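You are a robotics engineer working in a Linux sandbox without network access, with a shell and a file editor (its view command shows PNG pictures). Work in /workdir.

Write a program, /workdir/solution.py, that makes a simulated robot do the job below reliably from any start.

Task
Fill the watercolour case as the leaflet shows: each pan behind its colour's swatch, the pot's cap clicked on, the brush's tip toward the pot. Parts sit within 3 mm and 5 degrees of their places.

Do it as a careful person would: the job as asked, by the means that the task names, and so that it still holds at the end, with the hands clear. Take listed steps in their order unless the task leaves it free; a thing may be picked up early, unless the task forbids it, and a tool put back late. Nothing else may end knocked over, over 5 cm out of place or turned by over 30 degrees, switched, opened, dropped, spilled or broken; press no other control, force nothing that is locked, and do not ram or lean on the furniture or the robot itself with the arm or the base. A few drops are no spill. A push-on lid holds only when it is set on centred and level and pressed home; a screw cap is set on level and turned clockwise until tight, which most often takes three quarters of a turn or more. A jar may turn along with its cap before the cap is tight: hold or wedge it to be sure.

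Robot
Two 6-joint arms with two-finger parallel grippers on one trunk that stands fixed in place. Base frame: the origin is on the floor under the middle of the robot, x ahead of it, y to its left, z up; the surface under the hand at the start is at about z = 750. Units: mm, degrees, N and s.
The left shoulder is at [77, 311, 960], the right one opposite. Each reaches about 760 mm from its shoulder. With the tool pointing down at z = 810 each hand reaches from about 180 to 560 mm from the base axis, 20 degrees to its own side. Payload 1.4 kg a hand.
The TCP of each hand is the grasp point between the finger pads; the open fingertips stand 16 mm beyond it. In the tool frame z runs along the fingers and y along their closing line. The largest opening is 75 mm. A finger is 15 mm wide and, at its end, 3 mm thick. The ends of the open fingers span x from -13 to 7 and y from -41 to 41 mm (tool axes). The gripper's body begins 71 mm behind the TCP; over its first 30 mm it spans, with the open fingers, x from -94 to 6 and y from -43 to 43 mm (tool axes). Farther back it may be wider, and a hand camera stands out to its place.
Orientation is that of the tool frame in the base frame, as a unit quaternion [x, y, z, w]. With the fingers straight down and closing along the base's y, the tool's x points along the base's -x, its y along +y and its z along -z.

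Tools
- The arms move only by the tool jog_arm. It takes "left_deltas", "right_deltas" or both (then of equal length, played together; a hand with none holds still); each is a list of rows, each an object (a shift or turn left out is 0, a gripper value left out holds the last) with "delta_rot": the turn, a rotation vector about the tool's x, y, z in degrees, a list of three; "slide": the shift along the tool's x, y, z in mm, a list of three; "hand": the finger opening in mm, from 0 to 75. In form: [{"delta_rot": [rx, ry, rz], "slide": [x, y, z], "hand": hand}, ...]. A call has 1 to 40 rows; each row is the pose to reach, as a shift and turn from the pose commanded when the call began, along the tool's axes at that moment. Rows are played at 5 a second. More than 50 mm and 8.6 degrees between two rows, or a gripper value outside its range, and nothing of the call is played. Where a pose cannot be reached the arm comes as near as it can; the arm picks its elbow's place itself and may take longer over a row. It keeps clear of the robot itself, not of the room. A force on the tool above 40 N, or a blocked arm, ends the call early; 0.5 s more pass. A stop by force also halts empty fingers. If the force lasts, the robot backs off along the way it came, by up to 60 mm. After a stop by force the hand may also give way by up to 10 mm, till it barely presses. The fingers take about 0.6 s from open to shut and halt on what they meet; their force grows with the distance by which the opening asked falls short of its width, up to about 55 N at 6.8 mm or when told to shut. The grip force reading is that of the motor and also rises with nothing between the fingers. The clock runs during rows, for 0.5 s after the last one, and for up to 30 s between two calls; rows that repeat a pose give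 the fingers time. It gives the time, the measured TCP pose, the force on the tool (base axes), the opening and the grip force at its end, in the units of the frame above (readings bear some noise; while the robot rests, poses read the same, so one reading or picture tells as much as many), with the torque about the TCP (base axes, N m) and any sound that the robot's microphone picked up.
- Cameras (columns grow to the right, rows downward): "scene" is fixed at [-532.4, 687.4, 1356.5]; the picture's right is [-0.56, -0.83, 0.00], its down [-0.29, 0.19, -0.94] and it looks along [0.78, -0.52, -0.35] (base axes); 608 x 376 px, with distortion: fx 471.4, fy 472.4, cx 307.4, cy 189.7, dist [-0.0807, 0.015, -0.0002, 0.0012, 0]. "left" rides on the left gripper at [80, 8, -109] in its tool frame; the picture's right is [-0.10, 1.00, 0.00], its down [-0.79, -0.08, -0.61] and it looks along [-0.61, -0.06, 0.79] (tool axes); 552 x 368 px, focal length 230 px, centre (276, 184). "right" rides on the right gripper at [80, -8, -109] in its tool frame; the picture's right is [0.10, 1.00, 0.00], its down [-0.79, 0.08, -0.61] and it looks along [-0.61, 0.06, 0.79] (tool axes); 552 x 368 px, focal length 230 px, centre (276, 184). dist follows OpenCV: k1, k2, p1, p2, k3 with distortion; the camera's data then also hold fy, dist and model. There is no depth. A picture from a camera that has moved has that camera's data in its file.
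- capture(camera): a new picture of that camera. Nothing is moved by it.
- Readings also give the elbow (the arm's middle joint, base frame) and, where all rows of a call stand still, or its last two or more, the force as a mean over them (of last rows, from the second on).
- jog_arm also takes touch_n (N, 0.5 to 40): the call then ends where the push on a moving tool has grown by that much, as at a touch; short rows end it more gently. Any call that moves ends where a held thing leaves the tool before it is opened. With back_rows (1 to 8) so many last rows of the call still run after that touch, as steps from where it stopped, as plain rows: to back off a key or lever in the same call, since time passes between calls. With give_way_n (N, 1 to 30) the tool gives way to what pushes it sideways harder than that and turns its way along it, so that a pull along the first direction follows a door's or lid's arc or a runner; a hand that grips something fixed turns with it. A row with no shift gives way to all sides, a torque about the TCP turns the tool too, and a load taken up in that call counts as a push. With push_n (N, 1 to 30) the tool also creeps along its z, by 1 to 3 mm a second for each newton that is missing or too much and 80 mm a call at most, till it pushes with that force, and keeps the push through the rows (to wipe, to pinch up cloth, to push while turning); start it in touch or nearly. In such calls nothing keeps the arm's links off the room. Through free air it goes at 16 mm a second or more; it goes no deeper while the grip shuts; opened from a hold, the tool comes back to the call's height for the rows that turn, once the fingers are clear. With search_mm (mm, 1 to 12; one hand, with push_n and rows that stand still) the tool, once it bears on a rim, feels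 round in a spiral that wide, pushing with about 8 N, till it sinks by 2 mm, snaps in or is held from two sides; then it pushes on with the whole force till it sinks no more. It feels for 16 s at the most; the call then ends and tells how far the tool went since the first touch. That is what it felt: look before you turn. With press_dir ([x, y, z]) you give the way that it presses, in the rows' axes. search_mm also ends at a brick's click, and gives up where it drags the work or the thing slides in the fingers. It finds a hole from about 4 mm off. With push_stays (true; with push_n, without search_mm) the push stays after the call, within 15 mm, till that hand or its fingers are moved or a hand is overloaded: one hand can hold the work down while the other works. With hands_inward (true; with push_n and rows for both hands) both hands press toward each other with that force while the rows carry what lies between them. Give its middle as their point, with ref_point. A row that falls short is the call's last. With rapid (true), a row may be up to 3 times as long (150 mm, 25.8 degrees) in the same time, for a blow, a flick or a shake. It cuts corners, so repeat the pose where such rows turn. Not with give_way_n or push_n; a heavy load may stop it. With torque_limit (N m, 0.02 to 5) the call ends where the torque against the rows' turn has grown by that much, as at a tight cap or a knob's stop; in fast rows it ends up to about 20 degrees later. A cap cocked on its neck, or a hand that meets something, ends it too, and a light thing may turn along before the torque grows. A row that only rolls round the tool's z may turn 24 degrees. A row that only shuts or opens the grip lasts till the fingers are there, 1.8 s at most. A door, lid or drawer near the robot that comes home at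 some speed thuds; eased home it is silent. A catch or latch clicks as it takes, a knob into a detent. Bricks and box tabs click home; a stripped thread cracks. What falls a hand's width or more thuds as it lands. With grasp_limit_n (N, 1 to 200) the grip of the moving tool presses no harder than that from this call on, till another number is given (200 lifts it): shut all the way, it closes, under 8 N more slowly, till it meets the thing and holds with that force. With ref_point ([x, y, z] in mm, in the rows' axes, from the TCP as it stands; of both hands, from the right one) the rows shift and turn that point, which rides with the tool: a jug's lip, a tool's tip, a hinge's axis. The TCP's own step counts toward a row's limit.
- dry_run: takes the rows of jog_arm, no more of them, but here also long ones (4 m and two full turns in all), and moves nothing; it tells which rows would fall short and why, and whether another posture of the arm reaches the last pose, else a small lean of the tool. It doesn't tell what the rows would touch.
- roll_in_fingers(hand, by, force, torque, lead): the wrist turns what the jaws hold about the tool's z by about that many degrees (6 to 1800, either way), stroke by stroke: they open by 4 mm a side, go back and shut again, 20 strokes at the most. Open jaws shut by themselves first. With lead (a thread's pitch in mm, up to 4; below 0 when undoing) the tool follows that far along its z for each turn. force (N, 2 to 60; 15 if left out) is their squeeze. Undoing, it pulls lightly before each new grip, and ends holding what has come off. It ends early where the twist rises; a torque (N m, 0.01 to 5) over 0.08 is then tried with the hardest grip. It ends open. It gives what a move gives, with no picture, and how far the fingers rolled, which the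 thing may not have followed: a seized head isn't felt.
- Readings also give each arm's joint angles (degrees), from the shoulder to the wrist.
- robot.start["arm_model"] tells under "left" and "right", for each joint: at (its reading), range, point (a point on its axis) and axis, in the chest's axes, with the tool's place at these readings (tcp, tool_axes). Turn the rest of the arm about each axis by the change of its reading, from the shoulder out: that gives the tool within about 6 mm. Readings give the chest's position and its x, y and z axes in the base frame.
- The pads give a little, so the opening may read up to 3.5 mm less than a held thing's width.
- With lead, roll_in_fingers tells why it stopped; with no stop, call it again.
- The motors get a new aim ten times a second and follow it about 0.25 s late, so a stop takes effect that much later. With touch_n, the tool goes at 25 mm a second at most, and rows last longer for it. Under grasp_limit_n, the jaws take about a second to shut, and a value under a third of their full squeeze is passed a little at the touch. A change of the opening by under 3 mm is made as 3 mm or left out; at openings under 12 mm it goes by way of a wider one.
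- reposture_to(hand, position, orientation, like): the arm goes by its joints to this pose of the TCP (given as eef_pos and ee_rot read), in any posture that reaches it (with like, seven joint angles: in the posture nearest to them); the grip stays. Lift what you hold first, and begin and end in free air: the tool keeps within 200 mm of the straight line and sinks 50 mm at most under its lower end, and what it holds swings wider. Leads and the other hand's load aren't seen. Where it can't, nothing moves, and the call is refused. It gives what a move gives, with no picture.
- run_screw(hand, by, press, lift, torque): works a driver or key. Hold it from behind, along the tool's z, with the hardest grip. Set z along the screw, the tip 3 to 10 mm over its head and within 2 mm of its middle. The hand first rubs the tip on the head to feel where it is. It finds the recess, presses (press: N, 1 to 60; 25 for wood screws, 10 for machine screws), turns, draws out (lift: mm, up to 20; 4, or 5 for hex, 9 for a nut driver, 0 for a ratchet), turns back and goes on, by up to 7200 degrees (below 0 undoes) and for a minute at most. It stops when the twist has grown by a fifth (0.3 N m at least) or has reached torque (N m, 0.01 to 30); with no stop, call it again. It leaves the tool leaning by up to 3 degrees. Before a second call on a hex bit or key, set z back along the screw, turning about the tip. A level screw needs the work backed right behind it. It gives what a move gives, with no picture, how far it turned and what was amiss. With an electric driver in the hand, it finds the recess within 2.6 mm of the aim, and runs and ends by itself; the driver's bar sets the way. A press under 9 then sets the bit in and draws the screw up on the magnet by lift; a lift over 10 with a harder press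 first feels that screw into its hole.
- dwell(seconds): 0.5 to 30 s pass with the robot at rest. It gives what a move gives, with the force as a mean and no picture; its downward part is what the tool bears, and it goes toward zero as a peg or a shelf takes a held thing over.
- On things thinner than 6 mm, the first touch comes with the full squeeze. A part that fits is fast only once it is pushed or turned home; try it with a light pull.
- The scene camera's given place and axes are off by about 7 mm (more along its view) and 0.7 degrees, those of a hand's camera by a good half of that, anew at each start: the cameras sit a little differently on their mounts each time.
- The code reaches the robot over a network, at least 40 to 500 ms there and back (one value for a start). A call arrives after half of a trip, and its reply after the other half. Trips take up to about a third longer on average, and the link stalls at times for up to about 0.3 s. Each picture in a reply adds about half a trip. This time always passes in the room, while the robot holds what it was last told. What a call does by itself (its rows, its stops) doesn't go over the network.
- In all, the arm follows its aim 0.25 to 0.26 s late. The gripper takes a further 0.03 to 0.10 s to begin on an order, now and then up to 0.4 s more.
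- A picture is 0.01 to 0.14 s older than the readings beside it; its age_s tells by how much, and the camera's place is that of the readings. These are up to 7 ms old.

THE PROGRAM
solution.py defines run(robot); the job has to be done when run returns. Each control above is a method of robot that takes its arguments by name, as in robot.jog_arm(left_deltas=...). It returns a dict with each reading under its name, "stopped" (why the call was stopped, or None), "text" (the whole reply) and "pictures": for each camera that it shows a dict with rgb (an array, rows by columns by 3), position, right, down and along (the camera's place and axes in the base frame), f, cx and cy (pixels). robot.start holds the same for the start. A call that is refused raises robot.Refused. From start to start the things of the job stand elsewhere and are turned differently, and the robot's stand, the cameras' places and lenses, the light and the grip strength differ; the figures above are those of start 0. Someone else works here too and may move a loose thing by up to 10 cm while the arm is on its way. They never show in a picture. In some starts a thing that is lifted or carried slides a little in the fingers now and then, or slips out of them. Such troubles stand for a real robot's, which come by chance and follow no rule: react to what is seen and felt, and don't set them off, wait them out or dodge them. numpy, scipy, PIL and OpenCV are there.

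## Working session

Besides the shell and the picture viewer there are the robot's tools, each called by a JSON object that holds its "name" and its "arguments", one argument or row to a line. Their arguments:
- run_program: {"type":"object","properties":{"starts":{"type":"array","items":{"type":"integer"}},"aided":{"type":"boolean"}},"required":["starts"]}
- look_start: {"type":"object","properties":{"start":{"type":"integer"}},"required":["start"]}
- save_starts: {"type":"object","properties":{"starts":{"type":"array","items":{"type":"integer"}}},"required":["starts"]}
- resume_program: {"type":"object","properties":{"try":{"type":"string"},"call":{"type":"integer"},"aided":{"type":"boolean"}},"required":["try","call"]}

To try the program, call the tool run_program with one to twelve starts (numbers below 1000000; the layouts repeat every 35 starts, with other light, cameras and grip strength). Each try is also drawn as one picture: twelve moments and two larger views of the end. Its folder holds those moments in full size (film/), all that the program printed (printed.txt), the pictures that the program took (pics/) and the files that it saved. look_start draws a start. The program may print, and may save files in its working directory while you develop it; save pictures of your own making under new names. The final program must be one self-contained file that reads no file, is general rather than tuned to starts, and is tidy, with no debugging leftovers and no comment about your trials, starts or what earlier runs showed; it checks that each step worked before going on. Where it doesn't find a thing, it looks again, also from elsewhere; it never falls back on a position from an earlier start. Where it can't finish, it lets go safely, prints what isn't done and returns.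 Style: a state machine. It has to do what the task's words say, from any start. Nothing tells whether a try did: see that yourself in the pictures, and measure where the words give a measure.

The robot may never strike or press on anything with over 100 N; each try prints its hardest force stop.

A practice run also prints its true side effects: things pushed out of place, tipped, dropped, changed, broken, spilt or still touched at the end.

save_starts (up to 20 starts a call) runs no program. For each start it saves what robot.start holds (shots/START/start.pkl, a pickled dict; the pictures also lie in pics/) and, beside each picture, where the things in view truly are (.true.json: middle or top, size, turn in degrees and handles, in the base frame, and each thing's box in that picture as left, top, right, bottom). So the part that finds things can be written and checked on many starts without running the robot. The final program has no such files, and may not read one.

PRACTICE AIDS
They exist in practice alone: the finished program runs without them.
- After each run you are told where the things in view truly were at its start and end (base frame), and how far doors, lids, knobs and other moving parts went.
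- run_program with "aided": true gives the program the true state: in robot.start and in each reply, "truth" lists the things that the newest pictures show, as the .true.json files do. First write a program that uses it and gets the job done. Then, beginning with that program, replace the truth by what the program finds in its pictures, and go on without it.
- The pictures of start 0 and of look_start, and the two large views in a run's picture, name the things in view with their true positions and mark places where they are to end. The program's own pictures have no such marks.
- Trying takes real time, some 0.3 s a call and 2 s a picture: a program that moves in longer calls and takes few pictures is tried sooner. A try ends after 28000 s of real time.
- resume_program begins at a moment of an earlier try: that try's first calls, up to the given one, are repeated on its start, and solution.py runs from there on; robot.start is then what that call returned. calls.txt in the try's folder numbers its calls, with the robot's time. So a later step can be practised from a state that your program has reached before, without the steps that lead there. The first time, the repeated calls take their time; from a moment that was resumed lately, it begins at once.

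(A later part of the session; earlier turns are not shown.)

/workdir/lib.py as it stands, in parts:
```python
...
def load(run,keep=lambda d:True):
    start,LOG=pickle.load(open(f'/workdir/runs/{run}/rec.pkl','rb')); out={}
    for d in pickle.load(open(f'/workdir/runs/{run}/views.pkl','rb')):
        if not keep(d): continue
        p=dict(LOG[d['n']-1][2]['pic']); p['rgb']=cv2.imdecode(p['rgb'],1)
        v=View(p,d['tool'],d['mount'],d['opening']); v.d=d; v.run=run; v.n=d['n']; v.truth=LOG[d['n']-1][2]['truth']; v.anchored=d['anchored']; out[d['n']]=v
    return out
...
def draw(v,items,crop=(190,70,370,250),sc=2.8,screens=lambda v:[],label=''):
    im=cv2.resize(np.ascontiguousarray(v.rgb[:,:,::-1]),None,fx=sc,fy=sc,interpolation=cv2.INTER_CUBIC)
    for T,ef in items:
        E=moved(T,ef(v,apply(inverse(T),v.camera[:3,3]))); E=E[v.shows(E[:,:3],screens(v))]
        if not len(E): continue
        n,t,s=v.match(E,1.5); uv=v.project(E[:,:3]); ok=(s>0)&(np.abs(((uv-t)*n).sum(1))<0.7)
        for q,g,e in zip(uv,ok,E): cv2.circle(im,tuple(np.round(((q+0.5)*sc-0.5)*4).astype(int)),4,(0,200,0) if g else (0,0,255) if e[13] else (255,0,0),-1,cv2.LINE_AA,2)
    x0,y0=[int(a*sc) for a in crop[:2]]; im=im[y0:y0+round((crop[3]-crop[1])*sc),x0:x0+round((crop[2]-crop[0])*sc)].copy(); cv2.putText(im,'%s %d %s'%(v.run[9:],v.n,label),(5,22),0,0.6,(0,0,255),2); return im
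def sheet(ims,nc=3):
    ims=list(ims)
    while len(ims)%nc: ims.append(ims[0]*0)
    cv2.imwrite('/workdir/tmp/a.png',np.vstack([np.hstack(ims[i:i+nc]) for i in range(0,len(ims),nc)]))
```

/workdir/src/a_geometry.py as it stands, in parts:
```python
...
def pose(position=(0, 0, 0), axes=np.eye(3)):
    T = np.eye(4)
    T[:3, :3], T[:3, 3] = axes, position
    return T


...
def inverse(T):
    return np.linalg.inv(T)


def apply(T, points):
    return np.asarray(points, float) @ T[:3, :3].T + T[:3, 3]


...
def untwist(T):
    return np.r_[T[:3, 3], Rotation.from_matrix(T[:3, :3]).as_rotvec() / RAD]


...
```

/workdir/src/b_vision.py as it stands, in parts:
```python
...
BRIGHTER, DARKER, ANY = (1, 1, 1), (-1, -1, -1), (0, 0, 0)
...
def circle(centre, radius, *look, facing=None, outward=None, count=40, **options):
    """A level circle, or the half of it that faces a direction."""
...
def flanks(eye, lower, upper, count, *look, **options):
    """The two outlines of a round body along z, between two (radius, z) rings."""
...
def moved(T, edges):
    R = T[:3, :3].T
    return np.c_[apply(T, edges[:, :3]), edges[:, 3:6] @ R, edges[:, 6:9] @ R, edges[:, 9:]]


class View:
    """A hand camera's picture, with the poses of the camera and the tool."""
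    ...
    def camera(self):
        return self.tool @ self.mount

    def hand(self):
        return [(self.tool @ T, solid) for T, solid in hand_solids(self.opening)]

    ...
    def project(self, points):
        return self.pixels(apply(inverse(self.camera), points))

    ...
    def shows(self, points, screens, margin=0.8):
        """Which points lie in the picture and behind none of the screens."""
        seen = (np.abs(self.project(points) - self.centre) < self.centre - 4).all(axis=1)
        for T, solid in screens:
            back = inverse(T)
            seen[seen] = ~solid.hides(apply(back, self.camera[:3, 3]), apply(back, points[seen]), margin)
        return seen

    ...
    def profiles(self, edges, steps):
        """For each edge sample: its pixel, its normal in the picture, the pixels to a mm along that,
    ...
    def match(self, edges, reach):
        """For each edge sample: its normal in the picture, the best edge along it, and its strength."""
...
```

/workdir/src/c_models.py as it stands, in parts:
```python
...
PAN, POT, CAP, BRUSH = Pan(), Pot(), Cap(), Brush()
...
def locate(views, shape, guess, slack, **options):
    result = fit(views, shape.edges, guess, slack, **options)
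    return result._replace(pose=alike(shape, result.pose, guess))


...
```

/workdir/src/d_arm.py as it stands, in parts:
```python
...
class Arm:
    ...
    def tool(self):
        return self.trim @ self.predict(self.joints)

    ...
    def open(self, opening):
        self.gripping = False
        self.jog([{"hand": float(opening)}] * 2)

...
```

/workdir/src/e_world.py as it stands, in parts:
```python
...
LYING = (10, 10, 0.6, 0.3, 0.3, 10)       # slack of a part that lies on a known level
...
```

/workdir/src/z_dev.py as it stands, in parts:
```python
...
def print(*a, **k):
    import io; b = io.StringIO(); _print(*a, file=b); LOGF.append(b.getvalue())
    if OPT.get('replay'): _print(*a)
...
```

```bash
cd /workdir && sed -n '/PUT pot cap #79/,/PRESS/p' runs/010_start4/log.txt | cut -c1-185 | sed 's/  */ /g'; sed -n '/PLAN brush right/,$p' runs/010_start27/log.txt | tail -14| cut -c1-170 | sed 's/  */ /g'; cat > tmp/u1.py <<'E'
exec(open('/workdir/lib.py').read())
V=load('010_start4'); W=load('010_start27'); ims=[]
for v,sh,full in ((V[81],CAP,0),(V[91],CAP,0),(V[121-2],CAP,0),(W[166],BRUSH,1),(W[168],BRUSH,1),(W[112],BRUSH,1)):
    T=v.d['thing'] if v.d['hold'] is None else v.tool@v.d['hold']
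    f=locate([v],sh,T,LYING,search=8); print(v.n,untwist(inverse(T)@f.pose),f.quality)
    ims.append(draw(v,[(f.pose,sh.edges)],*(((96,0,456,360),1.4) if full else ((190,70,370,250),2.8)),screens=View.hand))
sheet(ims)
E
OMP_NUM_THREADS=1 python tmp/u1.py
```

```text
== PUT pot cap #79 t 120.4
 #81 case [-1. 0.5 -0.6 -0.1 0. -0. ] q0.96 s0.43 hold [-0.1 -0.2 1. -0. -1.3 0.1] q0.33 w 41.8 at [-1.2 1.2 20.8 0.2 -0.1 -0.1]
 #83 case [-0.2 0.2 0.9 -0. -0.1 -0.1] q0.94 s0.42 hold [-0.5 -0. 1.4 -0.3 0.4 0.1] q0.42 w 41.8 at [-0.7 0.5 15.9 0.9 -1.8 -0.2]
 #85 case [-0.1 -0. 0. -0. 0. -0. ] q0.96 s0.43 hold [-1.3 0.1 2.8 -0.2 6. 0.1] q0.60 w 41.8 at [ 1.7 0.6 12.3 2.1 -6.5 0.1]
 #87 case [-0.1 -0.5 0.4 -0. -0.1 0.1] q0.85 s0.38 hold [-1.7 -0.1 3. -0.4 6.8 -0.1] q0.64 w 41.8 at [ 0.3 -0.4 13.1 1.1 -2.3 0.2]
 #89 case [ 0.1 0. -0.2 -0. 0. -0.2] q0.88 s0.39 hold [-1.2 -0.1 2.3 -0.3 3.6 0. ] q0.32 w 41.8 at [-0.2 -0.6 12.2 -0.8 2.2 0.1]
 #91 case [ 0.6 -1.6 -0.7 -0.1 0. -0.1] q0.87 s0.39 hold [-0.6 -0.1 1.5 0. 0.1 0.1] q0.80 w 41.8 at [-0.2 -2. 10.9 -1.9 4.4 -0.1]
 #93 case [ 0.4 -0.2 0.7 0.1 0.1 -0. ] q0.90 s0.39 hold [-0.6 -0.1 1.4 -0.1 -0. 0.1] q0.56 w 41.8 at [ 2. 0.2 6. 0.5 -0.3 -0. ]
 #95 case [0.1 0.3 0.5 0. 0. 0. ] q0.89 s0.39 hold [-1.1 -0.1 1.8 -0.1 0.9 0.1] q0.59 w 41.8 at [ 2.8 1.4 5.2 1.2 -1.8 0. ]
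 #97 case [-0.7 -0.2 -0.6 -0.1 -0.1 -0. ] q0.85 s0.40 hold [-0.5 -0.1 1.4 -0.1 -0.2 0.1] q0.62 w 41.8 at [-3.3 -2.1 8.1 -0.9 1.8 -0. ]
 #99 case [ 0.2 -0.3 -0.5 0. -0. -0.1] q0.84 s0.38 hold [-0.3 -0.1 1.2 -0. -0.8 0.1] q0.56 w 41.8 at [-2.7 -1.7 9.3 -1.4 1.5 -0. ]
 #101 case [-0.2 -0.1 -0.2 -0. 0. 0. ] q0.86 s0.39 hold [-0.6 -0.1 1.3 -0. -0.7 0.1] q0.80 w 41.8 at [-1. -0.7 11.2 -0.7 0.2 -0. ]
 #103 case [ 0.3 0.1 0.3 -0. 0. 0. ] q0.90 s0.40 hold [-1.1 -0. 1.9 -0.2 1.9 0.1] q0.47 w 41.8 at [ 2. 0.9 14.2 0.4 -2.5 0. ]
 #105 case [-1.3 2.1 0.5 -0. -0. 0.4] q0.83 s0.38 hold [-0.3 0. 1.2 -0.3 -0.3 0.1] q0.55 w 41.8 at [-1. 2.6 15. -0. 1.2 0.3]
 #107 case [ 0.3 0.1 0.8 -0. -0.1 -0.1] q0.82 s0.36 hold [-0.6 -0. 1.3 0.1 0.3 0.1] q0.55 w 41.8 at [ 1. -0.2 6.1 -0. -0.7 -0.1]
 #109 case [ 0.4 -0.1 0.5 0. -0.1 -0.1] q0.88 s0.38 hold [-0.4 0. 1.1 0.1 0. 0.1] q0.51 w 41.8 at [ 2.6 -1.2 5.8 -0.4 -1. -0.3]
 #111 case [-0.7 -0.3 -1. -0. -0. 0.1] q0.84 s0.38 hold [-0.5 -0. 1.2 0.1 -0. 0.1] q0.54 w 41.8 at [-1.1 0.4 6.3 -0. 0.3 -0. ]
 #113 case [ 0.1 0.4 -0.2 0. -0. -0. ] q0.84 s0.38 hold [-0.7 -0. 1.3 0.1 -0. 0.1] q0.46 w 41.8 at [-0.7 0.2 9.1 -0.1 0.6 -0. ]
 #115 case [-0.1 -0.2 -0.1 -0. 0. 0. ] q0.85 s0.39 hold [-0.9 -0. 1.5 -0.1 0.7 0.1] q0.80 w 41.8 at [-0.2 0.3 11.1 0.3 -0. -0.1]
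 #117 case [ 0.8 -0.5 0.7 -0. 0. -0.2] q0.85 s0.37 hold [-1.4 -0.1 2.6 -0.4 6.9 -0. ] q0.76 w 41.8 at [ 2.9 0. 2.5 2. -6.3 0.1]
 #119 case [ 0. -0.2 -0.4 0. 0. 0.1] q0.83 s0.35 hold [-0.9 -0.1 1.8 -0.2 2.7 0. ] q0.76 w 41.8 at [1.1 0.3 0.9 0.7 1.7 0.2]
== CHECK pot cap #122 t 156.5
== PRESS pot cap #123 t 156.5
== SEARCH brush #169 t 329.6
 #173 case [ 1.3 -0.7 -1.3 -0.2 -0. 0. ] q0.76 s0.37
 #175 case [ 1.3 0.9 0.4 0. -0.1 0.2] q0.87 s0.68
== PLAN brush right cost 1.4 pitch 4 [-10.22 0. 11.55] open 24 spare False [0. 0. 0.] [32. 0. 0.] cpu 21.0
== PICK brush #175 t 346.8
 #180 case [-0.6 -0.7 -1.9 -0.4 -0.1 -0. ] q0.93 s0.25 reloc True [-185.3 95.8 -13.1 -88. ] tilt 0 q0.95 freez -11.3 miss [-1. -2.1 45.7 -0.3 -4.4 -2.4]
 #182 case [-1.3 -0.1 -0.9 -0.4 -0.1 -0.1] q0.74 s0.14 reloc True [-186.1 95.9 -13.1 -88.4] tilt 0 q0.87 freez -14.5 miss [-1.6 0.4 15.7 0.1 -0.5 0.3]
 #184 case none q0.70 s0.12 reloc False [-186.1 95.9 -13.1 -88.4] tilt 0 q0.52 freez -13.1 miss [ 0.2 0.2 -0.3 0.2 -0.1 0.2]
pick: the part has gone
== RECOVER brush #184 t 385.7
== REVIEW brush #185 t 388.1
== FINISH brush #185 t 388.1
Not done: yellow pan, beige pan, orange pan, red pan, pink pan, purple pan, blue pan, teal pan, green pan, brown pan, grey pan, black pan, brush
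calls 187 pics 74 cpu 88 troubles 6
81 [ 0.11  0.13  0.02 -0.   -0.01 -0.  ] 0.6428571428571429
91 [ 0.86  0.07 -0.33  0.02  0.15 -0.  ] 0.7536231884057971
119 [ 0.86 -0.02 -0.19  0.01  0.11 -0.  ] 0.5857142857142857
166 [-0.59 -1.08 -0.07 -0.   -0.08 -0.48] 0.8795180722891566
168 [-0.88 -1.04  0.01  0.   -0.03  0.05] 0.49382716049382713
112 [ 0.01 -0.12 -0.01  0.   -0.   -0.03] 0.7323943661971831
```

View /workdir/tmp/a.png

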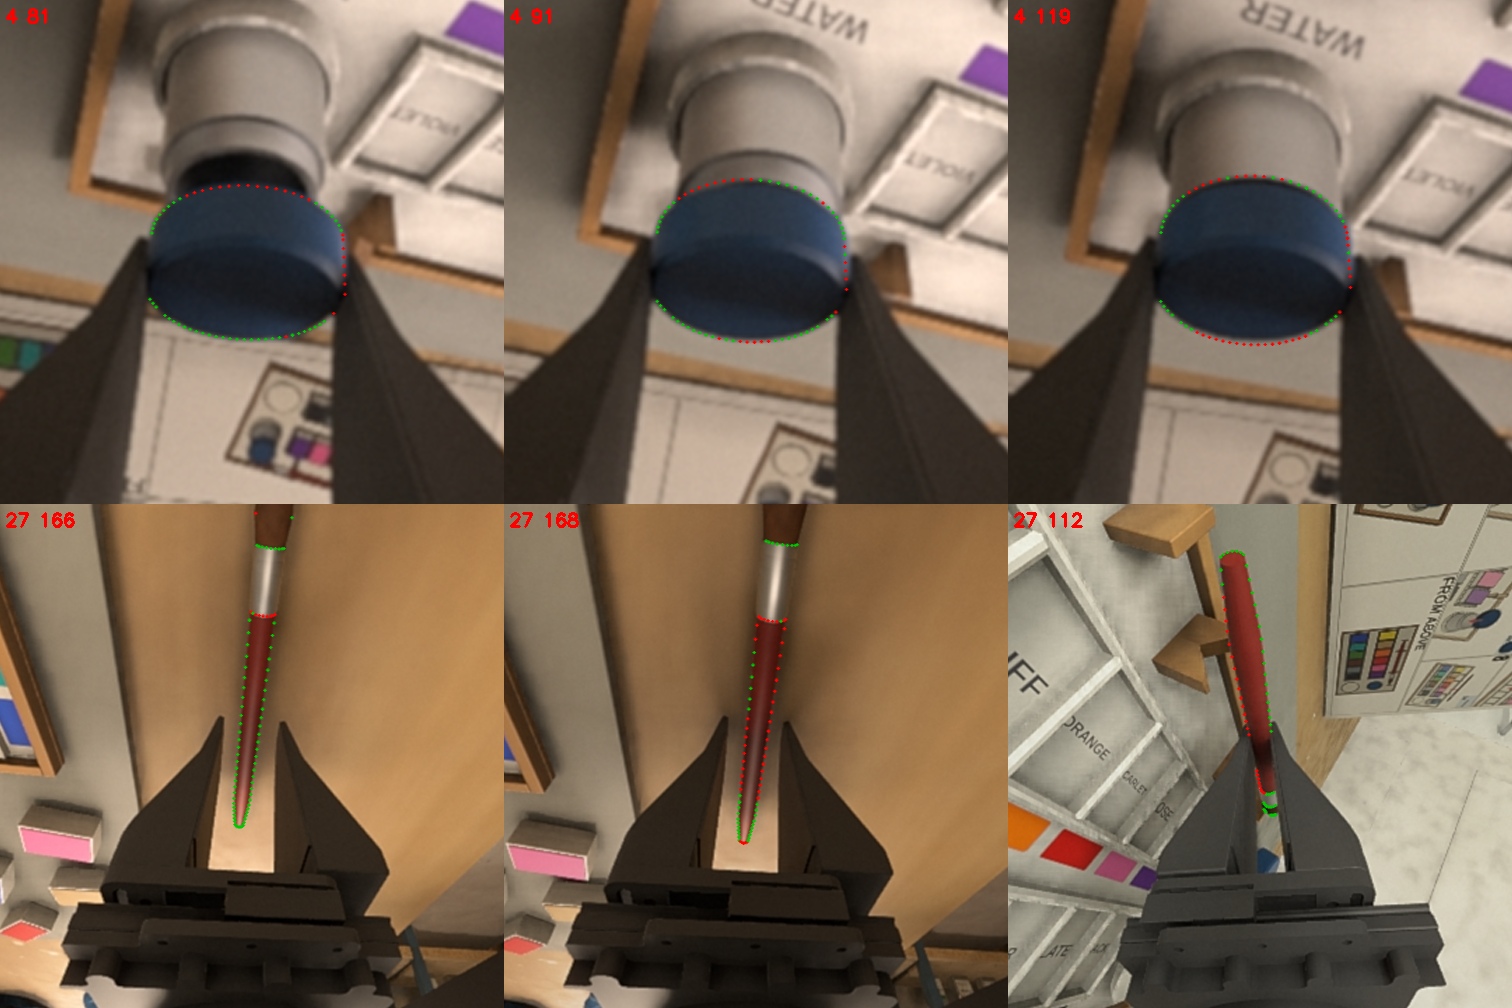

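```bash
cd /workdir && cat > tmp/u3.py <<'E'
exec(open('/workdir/lib.py').read())
xs=np.arange(-91,93,8.)
print('      ',xs.astype(int))
for run in ('010_start0','010_start4','010_start27','009_start4'):
  if run[:3]=='009': continue
  for n,v in load(run,lambda d:d['place']=='brush' and d['state']=='pick' and d['hold'] is None).items():
    T=v.d['thing']; f=locate([v],BRUSH,T,(10,10,.3,.1,.1,5),search=12); T=f.pose@BRUSH.lying
    eye=apply(inverse(T),v.camera[:3,3]); out=[]
    for x in xs:
        r0=np.interp(x,(-93.5,-71.5,63,72,80,93),(3,5,5,6.3,5,.5))
        E=moved(T,flanks(eye,(r0,x-2),(r0,x+2),3,ANY))
        if not v.shows(E[:,:3],v.hand()).all(): out.append(np.nan); continue
        nn,t,s=v.match(E,3); d=np.linalg.norm(E[:,:3]-v.camera[:3,3],axis=1); sc=v.profiles(E,np.arange(2.))[2]
        out.append(r0+np.mean(((t-v.project(E[:,:3]))*nn).sum(1)/sc) if (s>0).all() else np.nan)
    ends=[]
    for x,ch,o in((-93.5,ANY,-Z),(41,ANY,Z),(63,DARKER,Z)):
        E=moved(T,circle(Z*x,3 if x<0 else 5,ch,facing=eye*(np.sign(eye[2]+93.5) if x<0 else 1),outward=o,count=16)); E=E[v.shows(E[:,:3],v.hand())]
        if len(E)<3: ends.append(np.nan); continue
        nn,t,s=v.match(E,4); ends.append(np.median(((t-v.project(E[:,:3]))*nn).sum(1)/v.profiles(E,np.arange(2.))[2])*o[2])
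    print(run[9:],n,' '.join('  . ' if np.isnan(a) else '%4.1f'%a for a in out),np.array(ends).round(1))
E
OMP_NUM_THREADS=1 python tmp/u3.py
```

```text
       [-91 -83 -75 -67 -59 -51 -43 -35 -27 -19 -11  -3   5  13  21  29  37  45  53  61  69  77  85]
0 94  3.2  3.8  4.5  4.9  5.1  4.8  4.9  4.9  4.9  4.9  4.9  4.9  4.9  4.9  4.9  5.1  4.7  5.5  5.6  4.3  6.0  5.2  3.5 [ nan -1.4 -0.4]
0 96  3.2  3.9  4.5  4.9  5.0  4.8  4.9  4.9  4.9  4.9  4.8  4.8  4.8  4.7  4.9  5.2  4.8  5.0  4.4  4.1  6.0  5.3  3.8 [-0.1 -1.5 -0. ]
0 98  3.2  3.8  4.5  4.9  4.9  4.9  4.9  4.9  4.9  4.9  4.9  4.9  4.9  4.4  4.7  5.7  5.0  5.2  5.5  5.3  6.0   .    .  [ 0.  -1.7  0. ]
4 174   .    .   4.3  4.9  5.0  5.0  4.9  4.9  4.9  4.8  4.9  4.9  4.8  4.9  4.9  5.1  4.9  5.3  5.3  5.1  6.2  5.3  3.6 [ nan -0.9  0.2]
4 176   .   3.7  4.4  4.9  5.0  4.9  4.9  4.9  4.9  4.9  4.9  4.9  4.9  4.7  4.8   .   5.6  4.4  5.0  5.4  6.0  5.4  3.8 [ nan -0.9  0.2]
4 178   .   3.8  4.4  4.9  4.9  4.9  4.8  4.9  4.9  4.9  4.9  4.9  4.7  4.8  4.6  5.3  5.1  4.9  5.6  5.2  6.1  5.3   .  [ nan -1.2  0.1]
27 99  3.2  3.8  4.4  5.0  5.6  4.8  4.8  4.8  4.8  4.9  4.8  4.7  4.7  4.8  4.7  5.1  5.9  4.2  5.1  5.2  6.3  5.3  4.2 [-0.  -1.7  0.2]
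27 101  3.2  3.8  4.5  5.0  5.4  5.2  4.8  4.9  4.8  4.8  4.8  4.8  4.8  4.8  4.6  5.0  5.0  4.1  4.9   .   6.3  5.8  4.5 [-0.  -0.6  1.7]
27 103  3.2  3.8  4.5  5.0  5.4  4.9  4.8  4.8  4.9  5.0  4.9  4.8   .    .   4.5  5.1  5.4  4.0  5.1  4.6  6.1  5.7  4.3 [ 0.  -1.5  0.9]
27 105  3.2  3.9  4.5  5.0  5.4  5.1  4.8  4.8  4.9  5.0  4.8  4.8  5.3  4.5  4.6  4.8  4.7  4.3   .   5.4  5.8  5.7  4.5 [-0.  -1.5  1.2]
27 130  3.2  3.8  4.5  5.0  5.0  5.2  4.7  4.7  4.8  4.7  4.8  4.8  4.8  4.8  4.7  4.8  5.3  5.3  4.0   .   6.4  5.5  3.9 [ 0.  -1.6  0.4]
27 132  3.2  3.8  4.4  4.9  5.0  5.3  4.7  4.7  4.8  4.8  4.8  4.8  4.9  4.8  4.6  4.9  5.0  4.1  4.7   .   6.4  5.4  4.3 [-0.  -1.9  0.4]
27 134  3.2  3.8  4.4  4.9  5.0  5.2  4.8  4.8  4.9  4.9  4.8  4.9  5.3  4.5  4.1  5.0  5.6  4.0  4.3  5.1  6.3  5.7  4.4 [ 0.  -2.1  0.5]
27 164  3.3  3.8  4.4  4.8  5.0  5.0  4.9  4.9  4.9  4.9  4.9  4.9  4.9  4.9  5.0  4.8  4.9   .   5.5   .   6.0   .    .  [ 0.7 -0.1  0. ]
27 166  3.4  3.9  4.5  4.8  4.8  4.9  4.8  4.8  4.9  4.9  4.9  4.8  4.9  4.9  4.9  4.9  4.9  5.6   .    .   6.1   .    .  [ 0.3 -0.4  0. ]
27 168  3.2  4.0  4.6  4.9  4.8  4.9  5.0  4.9  4.9  4.9  5.0  4.9  4.9  4.9  4.8  4.8  4.9   .    .    .    .    .    .  [ 0.3 -0.4  0. ]
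27 180  3.4  4.0  4.5  4.9  4.7  4.9  4.8  5.0  4.7  4.8  4.8  4.8  4.8  4.8  4.8  4.7  4.7  5.4   .    .   5.7   .    .  [-2.   0.6 -0. ]
27 182  3.3  3.9  4.4  4.9  4.8  4.8  4.9  4.8  4.9  4.9  4.8  4.9  4.9  5.0  4.9  4.9  4.9  5.6   .    .   6.1   .    .  [ 1.3 -0.3  0. ]
27 184  3.0  3.7  4.3  4.8  4.7  4.8  4.9  4.8  4.9  4.8  4.9  4.9  4.8  4.8  4.7  4.8  4.8   .    .    .   6.0   .    .  [ 2.3 -0.1  0. ]
```

```bash
cd /workdir && ls -la . src && cat build.sh && wc -l src/* && cat src/a_geometry.py src/b_vision.py
```

```text
.:
total 192
drwxr-xr-x  9 agent agent  4096 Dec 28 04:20 .
drwxr-xr-x 22 root  root   4096 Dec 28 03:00 ..
drwxr-xr-x  2 agent agent  4096 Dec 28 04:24 __pycache__
-rw-r--r--  1 agent agent  3686 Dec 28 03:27 ba0.py
-rwxr-xr-x  1 agent agent   299 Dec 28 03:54 build.sh
-rw-r--r--  1 agent agent  5264 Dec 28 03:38 case1.py
-rw-r--r--  1 agent agent   552 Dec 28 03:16 crop.py
-rw-r--r--  1 agent agent  1285 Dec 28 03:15 e1.py
-rw-r--r--  1 agent agent  1185 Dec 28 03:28 e2.py
-rw-r--r--  1 agent agent  1489 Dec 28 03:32 e3.py
-rw-r--r--  1 agent agent  1894 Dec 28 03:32 explib.py
-rw-r--r--  1 agent agent  1825 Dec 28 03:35 fing0.py
-rw-r--r--  1 agent agent  2851 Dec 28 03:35 fing1.py
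-rw-r--r--  1 agent agent  1729 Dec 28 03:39 kerr.py
-rw-r--r--  1 agent agent  1757 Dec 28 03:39 kfit.py
-rw-r--r--  1 agent agent  1968 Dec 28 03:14 kin.py
-rw-r--r--  1 agent agent  2079 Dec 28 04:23 lib.py
-rw-r--r--  1 agent agent   423 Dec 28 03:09 mont.py
-rw-r--r--  1 agent agent   792 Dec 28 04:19 pic.py
drwxr-xr-x  2 agent agent  4096 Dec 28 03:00 pics
-rw-r--r--  1 agent agent  3343 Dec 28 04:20 replay.py
drwxr-xr-x 17 agent agent  4096 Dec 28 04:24 runs
drwxr-xr-x 42 agent agent  4096 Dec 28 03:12 shots
-rw-r--r--  1 agent agent   433 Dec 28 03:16 show.py
-rw-r--r--  1 agent agent 69976 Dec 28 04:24 solution.py
drwxr-xr-x  2 agent agent  4096 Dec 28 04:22 src
drwxr-xr-x  3 agent agent  4096 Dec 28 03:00 start0
drwxr-xr-x  2 agent agent  4096 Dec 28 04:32 tmp
-rw-r--r--  1 agent agent  1244 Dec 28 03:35 vis0.py
-rw-r--r--  1 agent agent  3687 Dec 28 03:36 vis1.py

src:
total 92
drwxr-xr-x 2 agent agent  4096 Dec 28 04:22 .
drwxr-xr-x 9 agent agent  4096 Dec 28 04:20 ..
-rw-r--r-- 1 agent agent  3724 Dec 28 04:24 a_geometry.py
-rw-r--r-- 1 agent agent  9979 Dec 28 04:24 b_vision.py
-rw-r--r-- 1 agent agent 14019 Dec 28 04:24 c_models.py
-rw-r--r-- 1 agent agent  8976 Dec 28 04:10 d_arm.py
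-rw-r--r-- 1 agent agent 11135 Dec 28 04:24 e_world.py
-rw-r--r-- 1 agent agent 16469 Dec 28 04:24 f_job.py
-rw-r--r-- 1 agent agent  5641 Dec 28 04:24 z_dev.py
#!/bin/sh
# build.sh final | build.sh 'OPT.update(...)'
cd /workdir
cat src/a_geometry.py src/b_vision.py src/c_models.py src/d_arm.py src/e_world.py src/f_job.py > solution.py
if [ "$1" != final ]; then cat src/z_dev.py >> solution.py; echo "$1" >> solution.py; fi
python -m py_compile solution.py
  128 src/a_geometry.py
  184 src/b_vision.py
  296 src/c_models.py
  185 src/d_arm.py
  217 src/e_world.py
  390 src/f_job.py
   86 src/z_dev.py
 1486 total
"""Fills the watercolour case: twelve pans, the water pot, its cap and the brush.

The hand cameras do all the measuring. Each arm is calibrated against the case
as it works, and every part is steered into its place by sight.

Units are mm and degrees; poses are 4 x 4 matrices. The case's frame lies in the
middle of its floor, x away from the robot, y to the left.
"""
import enum
import itertools
from collections import Counter, namedtuple

import cv2
import numpy as np
from scipy.ndimage import gaussian_filter1d
from scipy.optimize import least_squares, linear_sum_assignment
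from scipy.spatial import ConvexHull
from scipy.spatial.transform import Rotation

RAD = np.pi / 180
X, Y, Z = np.eye(3)


# ---------------------------------------------------------------- geometry

def unit(v):
    v = np.asarray(v, float)
    return v / (np.linalg.norm(v, axis=-1, keepdims=True) + 1e-12)


def rotation(vector):
    return cv2.Rodrigues(np.asarray(vector, float) * RAD)[0]


def pose(position=(0, 0, 0), axes=np.eye(3)):
    T = np.eye(4)
    T[:3, :3], T[:3, 3] = axes, position
    return T


def turn(vector):
    return pose(axes=rotation(vector))


def inverse(T):
    return np.linalg.inv(T)


def apply(T, points):
    return np.asarray(points, float) @ T[:3, :3].T + T[:3, 3]


def twist(x):
    """The pose of a shift x[:3] and a rotation vector x[3:]."""
    return pose(x[:3], rotation(x[3:]))


def untwist(T):
    return np.r_[T[:3, 3], Rotation.from_matrix(T[:3, :3]).as_rotvec() / RAD]


def gap(A, B):
    """The shift and turn from A to B, along the world's axes."""
    return untwist(pose(B[:3, 3] - A[:3, 3], B[:3, :3] @ A[:3, :3].T))


def nudged(T, x):
    """The pose whose `gap` from T is x."""
    return pose(T[:3, 3] + x[:3], rotation(x[3:]) @ T[:3, :3])


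def distance(A, B):
    return np.linalg.norm(A[:3, 3] - B[:3, 3])


def raised(T, height):
    return pose(Z * height) @ T


def heading(T):
    return np.arctan2(T[1, 0], T[0, 0]) / RAD


def tilt(T):
    return np.arccos(np.clip(T[2, 2], -1, 1)) / RAD


def levelled(T, height=None):
    x, y, z = T[:3, 3]
    return pose((x, y, z if height is None else height), rotation(Z * heading(T)))


def leaning(pitch):
    """Tool axes with the camera toward -x and the fingers pitched toward +x."""
    return turn(Y * (180 - pitch))


class Solid:
    """A convex body, which hides things and is kept clear of."""

    def __init__(self, corners, spacing=6):
        self.corners = np.asarray(corners, float)
        hull = ConvexHull(self.corners)
        planes = np.unique(hull.equations.round(5), axis=0)
        self.normals, self.offsets = planes[:, :3], planes[:, 3]
        links = {pair for face in hull.simplices for pair in itertools.combinations(sorted(face), 2)}
        ends = [self.corners[list(pair)] for pair in links]
        self.skin = np.vstack([np.linspace(a, b, 2 + int(np.linalg.norm(b - a) / spacing)) for a, b in ends])

    def clearance(self, points):
        return (points @ self.normals.T + self.offsets).max(axis=1)

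    def hides(self, eye, points, margin):
        rays = points - eye
        rate = rays @ self.normals.T + 1e-9
        crossing = (margin - self.normals @ eye - self.offsets) / rate
        enter = np.where(rate < 0, crossing, 0).max(axis=1)
        leave = np.where(rate > 0, crossing, 1).min(axis=1)
        return (enter < leave) & (enter < 1 - (2 + 2 * margin) / np.linalg.norm(rays, axis=1))


def box(xs, ys, zs, spacing=6):
    return Solid(list(itertools.product(xs, ys, zs)), spacing)


def drum(radius, height, x=0, y=0):
    angles = np.arange(0, 360, 30) * RAD
    return Solid([(x + radius * np.cos(a), y + radius * np.sin(a), z) for a in angles for z in (0, height)], 15)


# ---------------------------------------------------------------- edges in pictures

BRIGHTER, DARKER, ANY = (1, 1, 1), (-1, -1, -1), (0, 0, 0)
Fit = namedtuple("Fit", "pose quality support spread")


def edge(points, along, outward, change, weight=1.0, sure=True, rim=0.0, play=0.15):
    """Rows of edge samples. `change` is how the colour goes on crossing outward, `rim` the width of a
    thin bright band that begins there, `play` how far the true edge may be from the model's.
    `sure` samples always show, so they tell how good a fit is."""
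    rows = np.empty((len(points), 16))
    rows[:, 0:3], rows[:, 3:6], rows[:, 6:9] = points, along, outward
    rows[:, 9:12], rows[:, 12:16] = unit(change), (weight, sure, rim, play)
    return rows


def line(a, b, count, outward, *look, **options):
    a, b = np.asarray(a, float), np.asarray(b, float)
    shares = (np.arange(count)[:, None] + 0.5) / count
    return edge(a + shares * (b - a), unit(b - a), outward, *look, **options)


def rectangle(centre, half_x, half_y, spacing, *look, **options):
    sides = []
    for out, along, depth, half in ((X, Y, half_x, half_y - 1.5), (Y, X, half_y, half_x - 1.5)):
        for sign in (1, -1):
            middle = np.asarray(centre) + sign * depth * out
            count = max(2, round(2 * half / spacing))
            sides.append(line(middle - half * along, middle + half * along, count, sign * out, *look, **options))
    return np.vstack(sides)


def circle(centre, radius, *look, facing=None, outward=None, count=40, **options):
    """A level circle, or the half of it that faces a direction."""
    angles = np.arange(count) * 2 * np.pi / count
    radial = np.c_[np.cos(angles), np.sin(angles), np.zeros(count)]
    if facing is not None:
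        radial = radial[radial @ unit(facing * (X + Y)) > 0.15]
    return edge(np.asarray(centre) + radius * radial, np.cross(Z, radial),
                radial if outward is None else outward, *look, **options)


def flanks(eye, lower, upper, count, *look, **options):
    """The two outlines of a round body along z, between two (radius, z) rings."""
    (r0, z0), (r1, z1) = lower, upper
    away = max(np.hypot(*eye[:2]), r0 + r1)
    swing = np.arccos(np.clip((r0 + (r1 - r0) * (eye[2] - z0) / (z1 - z0)) / away, -0.9, 0.9))
    angles = np.arctan2(eye[1], eye[0]) + np.array([swing, -swing])
    radial = np.c_[np.cos(angles), np.sin(angles), np.zeros(2)]
    return np.vstack([line(r0 * d + z0 * Z, r1 * d + z1 * Z, count, d, *look, **options) for d in radial])


def moved(T, edges):
    R = T[:3, :3].T
    return np.c_[apply(T, edges[:, :3]), edges[:, 3:6] @ R, edges[:, 6:9] @ R, edges[:, 9:]]


class View:
    """A hand camera's picture, with the poses of the camera and the tool."""

    def __init__(self, picture, tool, mount, opening):
        self.rgb = picture["rgb"]
        self.image = cv2.GaussianBlur(self.rgb.astype(np.float32), (0, 0), 0.6)
        self.focal = picture["f"]
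        self.centre = np.array([picture["cx"], picture["cy"]]) - 0.5
        self.tool, self.mount, self.opening = tool, mount, opening

    @property
    def camera(self):
        return self.tool @ self.mount

    def hand(self):
        return [(self.tool @ T, solid) for T, solid in hand_solids(self.opening)]

    def pixels(self, local):
        return self.focal * local[..., :2] / np.maximum(local[..., 2:], 5) + self.centre

    def project(self, points):
        return self.pixels(apply(inverse(self.camera), points))

    def rays(self, pixels):
        return unit(np.c_[(pixels - self.centre) / self.focal, np.ones(len(pixels))]) @ self.camera[:3, :3].T

    def on_plane(self, pixels, height):
        rays, eye = self.rays(pixels), self.camera[:3, 3]
        return eye + rays * (height - eye[2]) / np.minimum(rays[:, 2:], -0.05)

    def shows(self, points, screens, margin=0.8):
        """Which points lie in the picture and behind none of the screens."""
        seen = (np.abs(self.project(points) - self.centre) < self.centre - 4).all(axis=1)
        for T, solid in screens:
            back = inverse(T)
            seen[seen] = ~solid.hides(apply(back, self.camera[:3, 3]), apply(back, points[seen]), margin)
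        return seen

    def sample(self, pixels):
        return cv2.remap(self.image, pixels.astype(np.float32), None, cv2.INTER_LINEAR,
                         borderMode=cv2.BORDER_REPLICATE)

    def profiles(self, edges, steps):
        """For each edge sample: its pixel, its normal in the picture, the pixels to a mm along that,
        and how much the colour changes in the expected way at each step along it."""
        spots = self.project(edges[:, :3])
        along = unit(self.project(edges[:, :3] + 0.1 * edges[:, 3:6]) - spots)
        normals = along[:, ::-1] * (-1, 1)
        scale = 10 * ((self.project(edges[:, :3] + 0.1 * edges[:, 6:9]) - spots) * normals).sum(axis=1)
        normals *= np.where(scale < 0, -1, 1)[:, None]
        track = spots[:, None] + steps[:, None] * normals[:, None]
        rise = sum(self.sample(track + k * along[:, None] + normals[:, None] / 2)
                   - self.sample(track + k * along[:, None] - normals[:, None] / 2) for k in (-1, 0, 1)) / 3
        change = edges[:, 9:12]
        return spots, normals, np.abs(scale), np.where(
            change.any(axis=1)[:, None], np.einsum("nsc,nc->ns", rise, change), np.linalg.norm(rise, axis=2))

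    def vote(self, edges, reach):
        """Like `match`, but with one shift in the picture for all samples."""
        spots, normals, _, rise = self.profiles(edges, np.arange(-reach, reach + 1.0))
        gain = np.sqrt(np.clip(gaussian_filter1d(rise, 1), 0, 60)) * edges[:, 12:13]
        shifts = np.array([shift for shift in itertools.product(range(-reach, reach + 1), repeat=2)
                           if np.hypot(*shift) <= reach])
        scores = np.take_along_axis(gain, np.round(normals @ shifts.T).astype(int) + reach, axis=1).sum(axis=0)
        best = (scores * (1 - 0.1 * np.hypot(*shifts.T) / reach)).argmax()
        return normals, spots + shifts[best], np.full(len(edges), 20)

    def match(self, edges, reach):
        """For each edge sample: its normal in the picture, the best edge along it, and its strength."""
        steps = np.arange(-reach - 0.5, reach + 5.5, 0.5)
        spots, normals, scale, rise = self.profiles(edges, steps)
        before, here, after, steps = rise[:, :-2], rise[:, 1:-1], rise[:, 2:], steps[1:-1]
        peaks = (here >= before) & (here > after) & (here > 6) & (steps <= reach)
        scores = peaks * np.sqrt(np.abs(here)) * np.exp(-0.5 * (steps / reach) ** 2)
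        best = np.arange(len(edges)), scores.argmax(axis=1)
        a, b, c = before[best], here[best], after[best]
        offsets = steps[best[1]] + np.clip(0.25 * (a - c) / np.minimum(a - 2 * b + c, -1e-6), -1, 1)
        strength = b * peaks[best]

        # Blur pushes a thin rim's two edges apart, the weaker one the farther.
        widths, beyond = edges[:, 14:15] * scale[:, None], steps - offsets[:, None]
        fall = np.maximum(-here, 0) * ((widths > 0) & (beyond > 0) & (beyond < widths + 3.5))
        excess = (fall ** 3 * (beyond - widths)).sum(axis=1) / ((fall ** 3).sum(axis=1) + 1e-6)
        offsets += excess * fall.max(axis=1) / (fall.max(axis=1) + strength + 1e-6)
        return normals, spots + offsets[:, None] * normals, strength


def fit(views, edges_from, guess, slack, search=0, reaches=(4, 3, 2, 2), pivot=None, screens=View.hand):
    """The pose near `guess` at which a model's edges lie on those in the pictures.

    `slack` holds the standard deviations about the guess, along and about the axes of `pivot` (the
    guess's own, if none is given). The model is first sought as a whole, within `search` pixels."""
    pivot = guess if pivot is None else pivot
    stiffness = np.diag(1 / np.square(np.asarray(slack, float)))
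    T, models = guess, []
    for view in views:
        edges = edges_from(view, apply(inverse(T), view.camera[:3, 3]))
        seen = view.shows(apply(T, edges[:, :3]), screens(view))
        if seen.sum() > 5:
            models.append((view, edges[seen], edges[:, 13].sum()))
    if not models:
        return Fit(guess, 0.0, 0.0, np.asarray(slack, float))
    for find, reach in [(View.vote, search)] * (search > 0) + [(View.match, reach) for reach in reaches]:
        matches = [find(view, moved(T, edges), reach) for view, edges, _ in models]
        scale = np.clip(reach / 4, 0.4, 2)
        for _ in range(3):
            offset = untwist(inverse(pivot) @ T @ inverse(guess) @ pivot)
            normal, pull, agreeing = stiffness.copy(), stiffness @ offset, 0
            for (view, edges, _), (normals, targets, strength) in zip(models, matches):
                points, to_camera = apply(inverse(pivot) @ T, edges[:, :3]), inverse(view.camera) @ pivot
                local = apply(to_camera, points)
                errors = ((view.pixels(local) - targets) * normals).sum(axis=1)
                depth = np.maximum(local[:, 2:], 5)
                slope = np.c_[normals, -(normals * local[:, :2]).sum(axis=1) / depth[:, 0]] * view.focal / depth
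                slope = slope @ to_camera[:3, :3]
                slope = np.c_[slope, np.cross(points, slope) * RAD]
                play = edges[:, 15] * view.focal / depth[:, 0]
                weights = edges[:, 12] ** 2 * np.minimum(strength / 20, 1) / (scale ** 2 + play ** 2 + errors ** 2) / 4
                normal += slope.T @ (slope * weights[:, None])
                pull += slope.T @ (errors * weights)
                agreeing += edges[(strength > 0) & (np.abs(errors) < np.hypot(0.7, play)), 13].sum()
            T = pivot @ twist(-np.linalg.solve(normal, pull)) @ inverse(pivot) @ T
    in_sight = sum(edges[:, 13].sum() for _, edges, _ in models)
    return Fit(twist(untwist(T)), agreeing / max(in_sight, 1), agreeing / max(count for _, _, count in models),
               np.sqrt(np.diag(np.linalg.inv(normal))))
```

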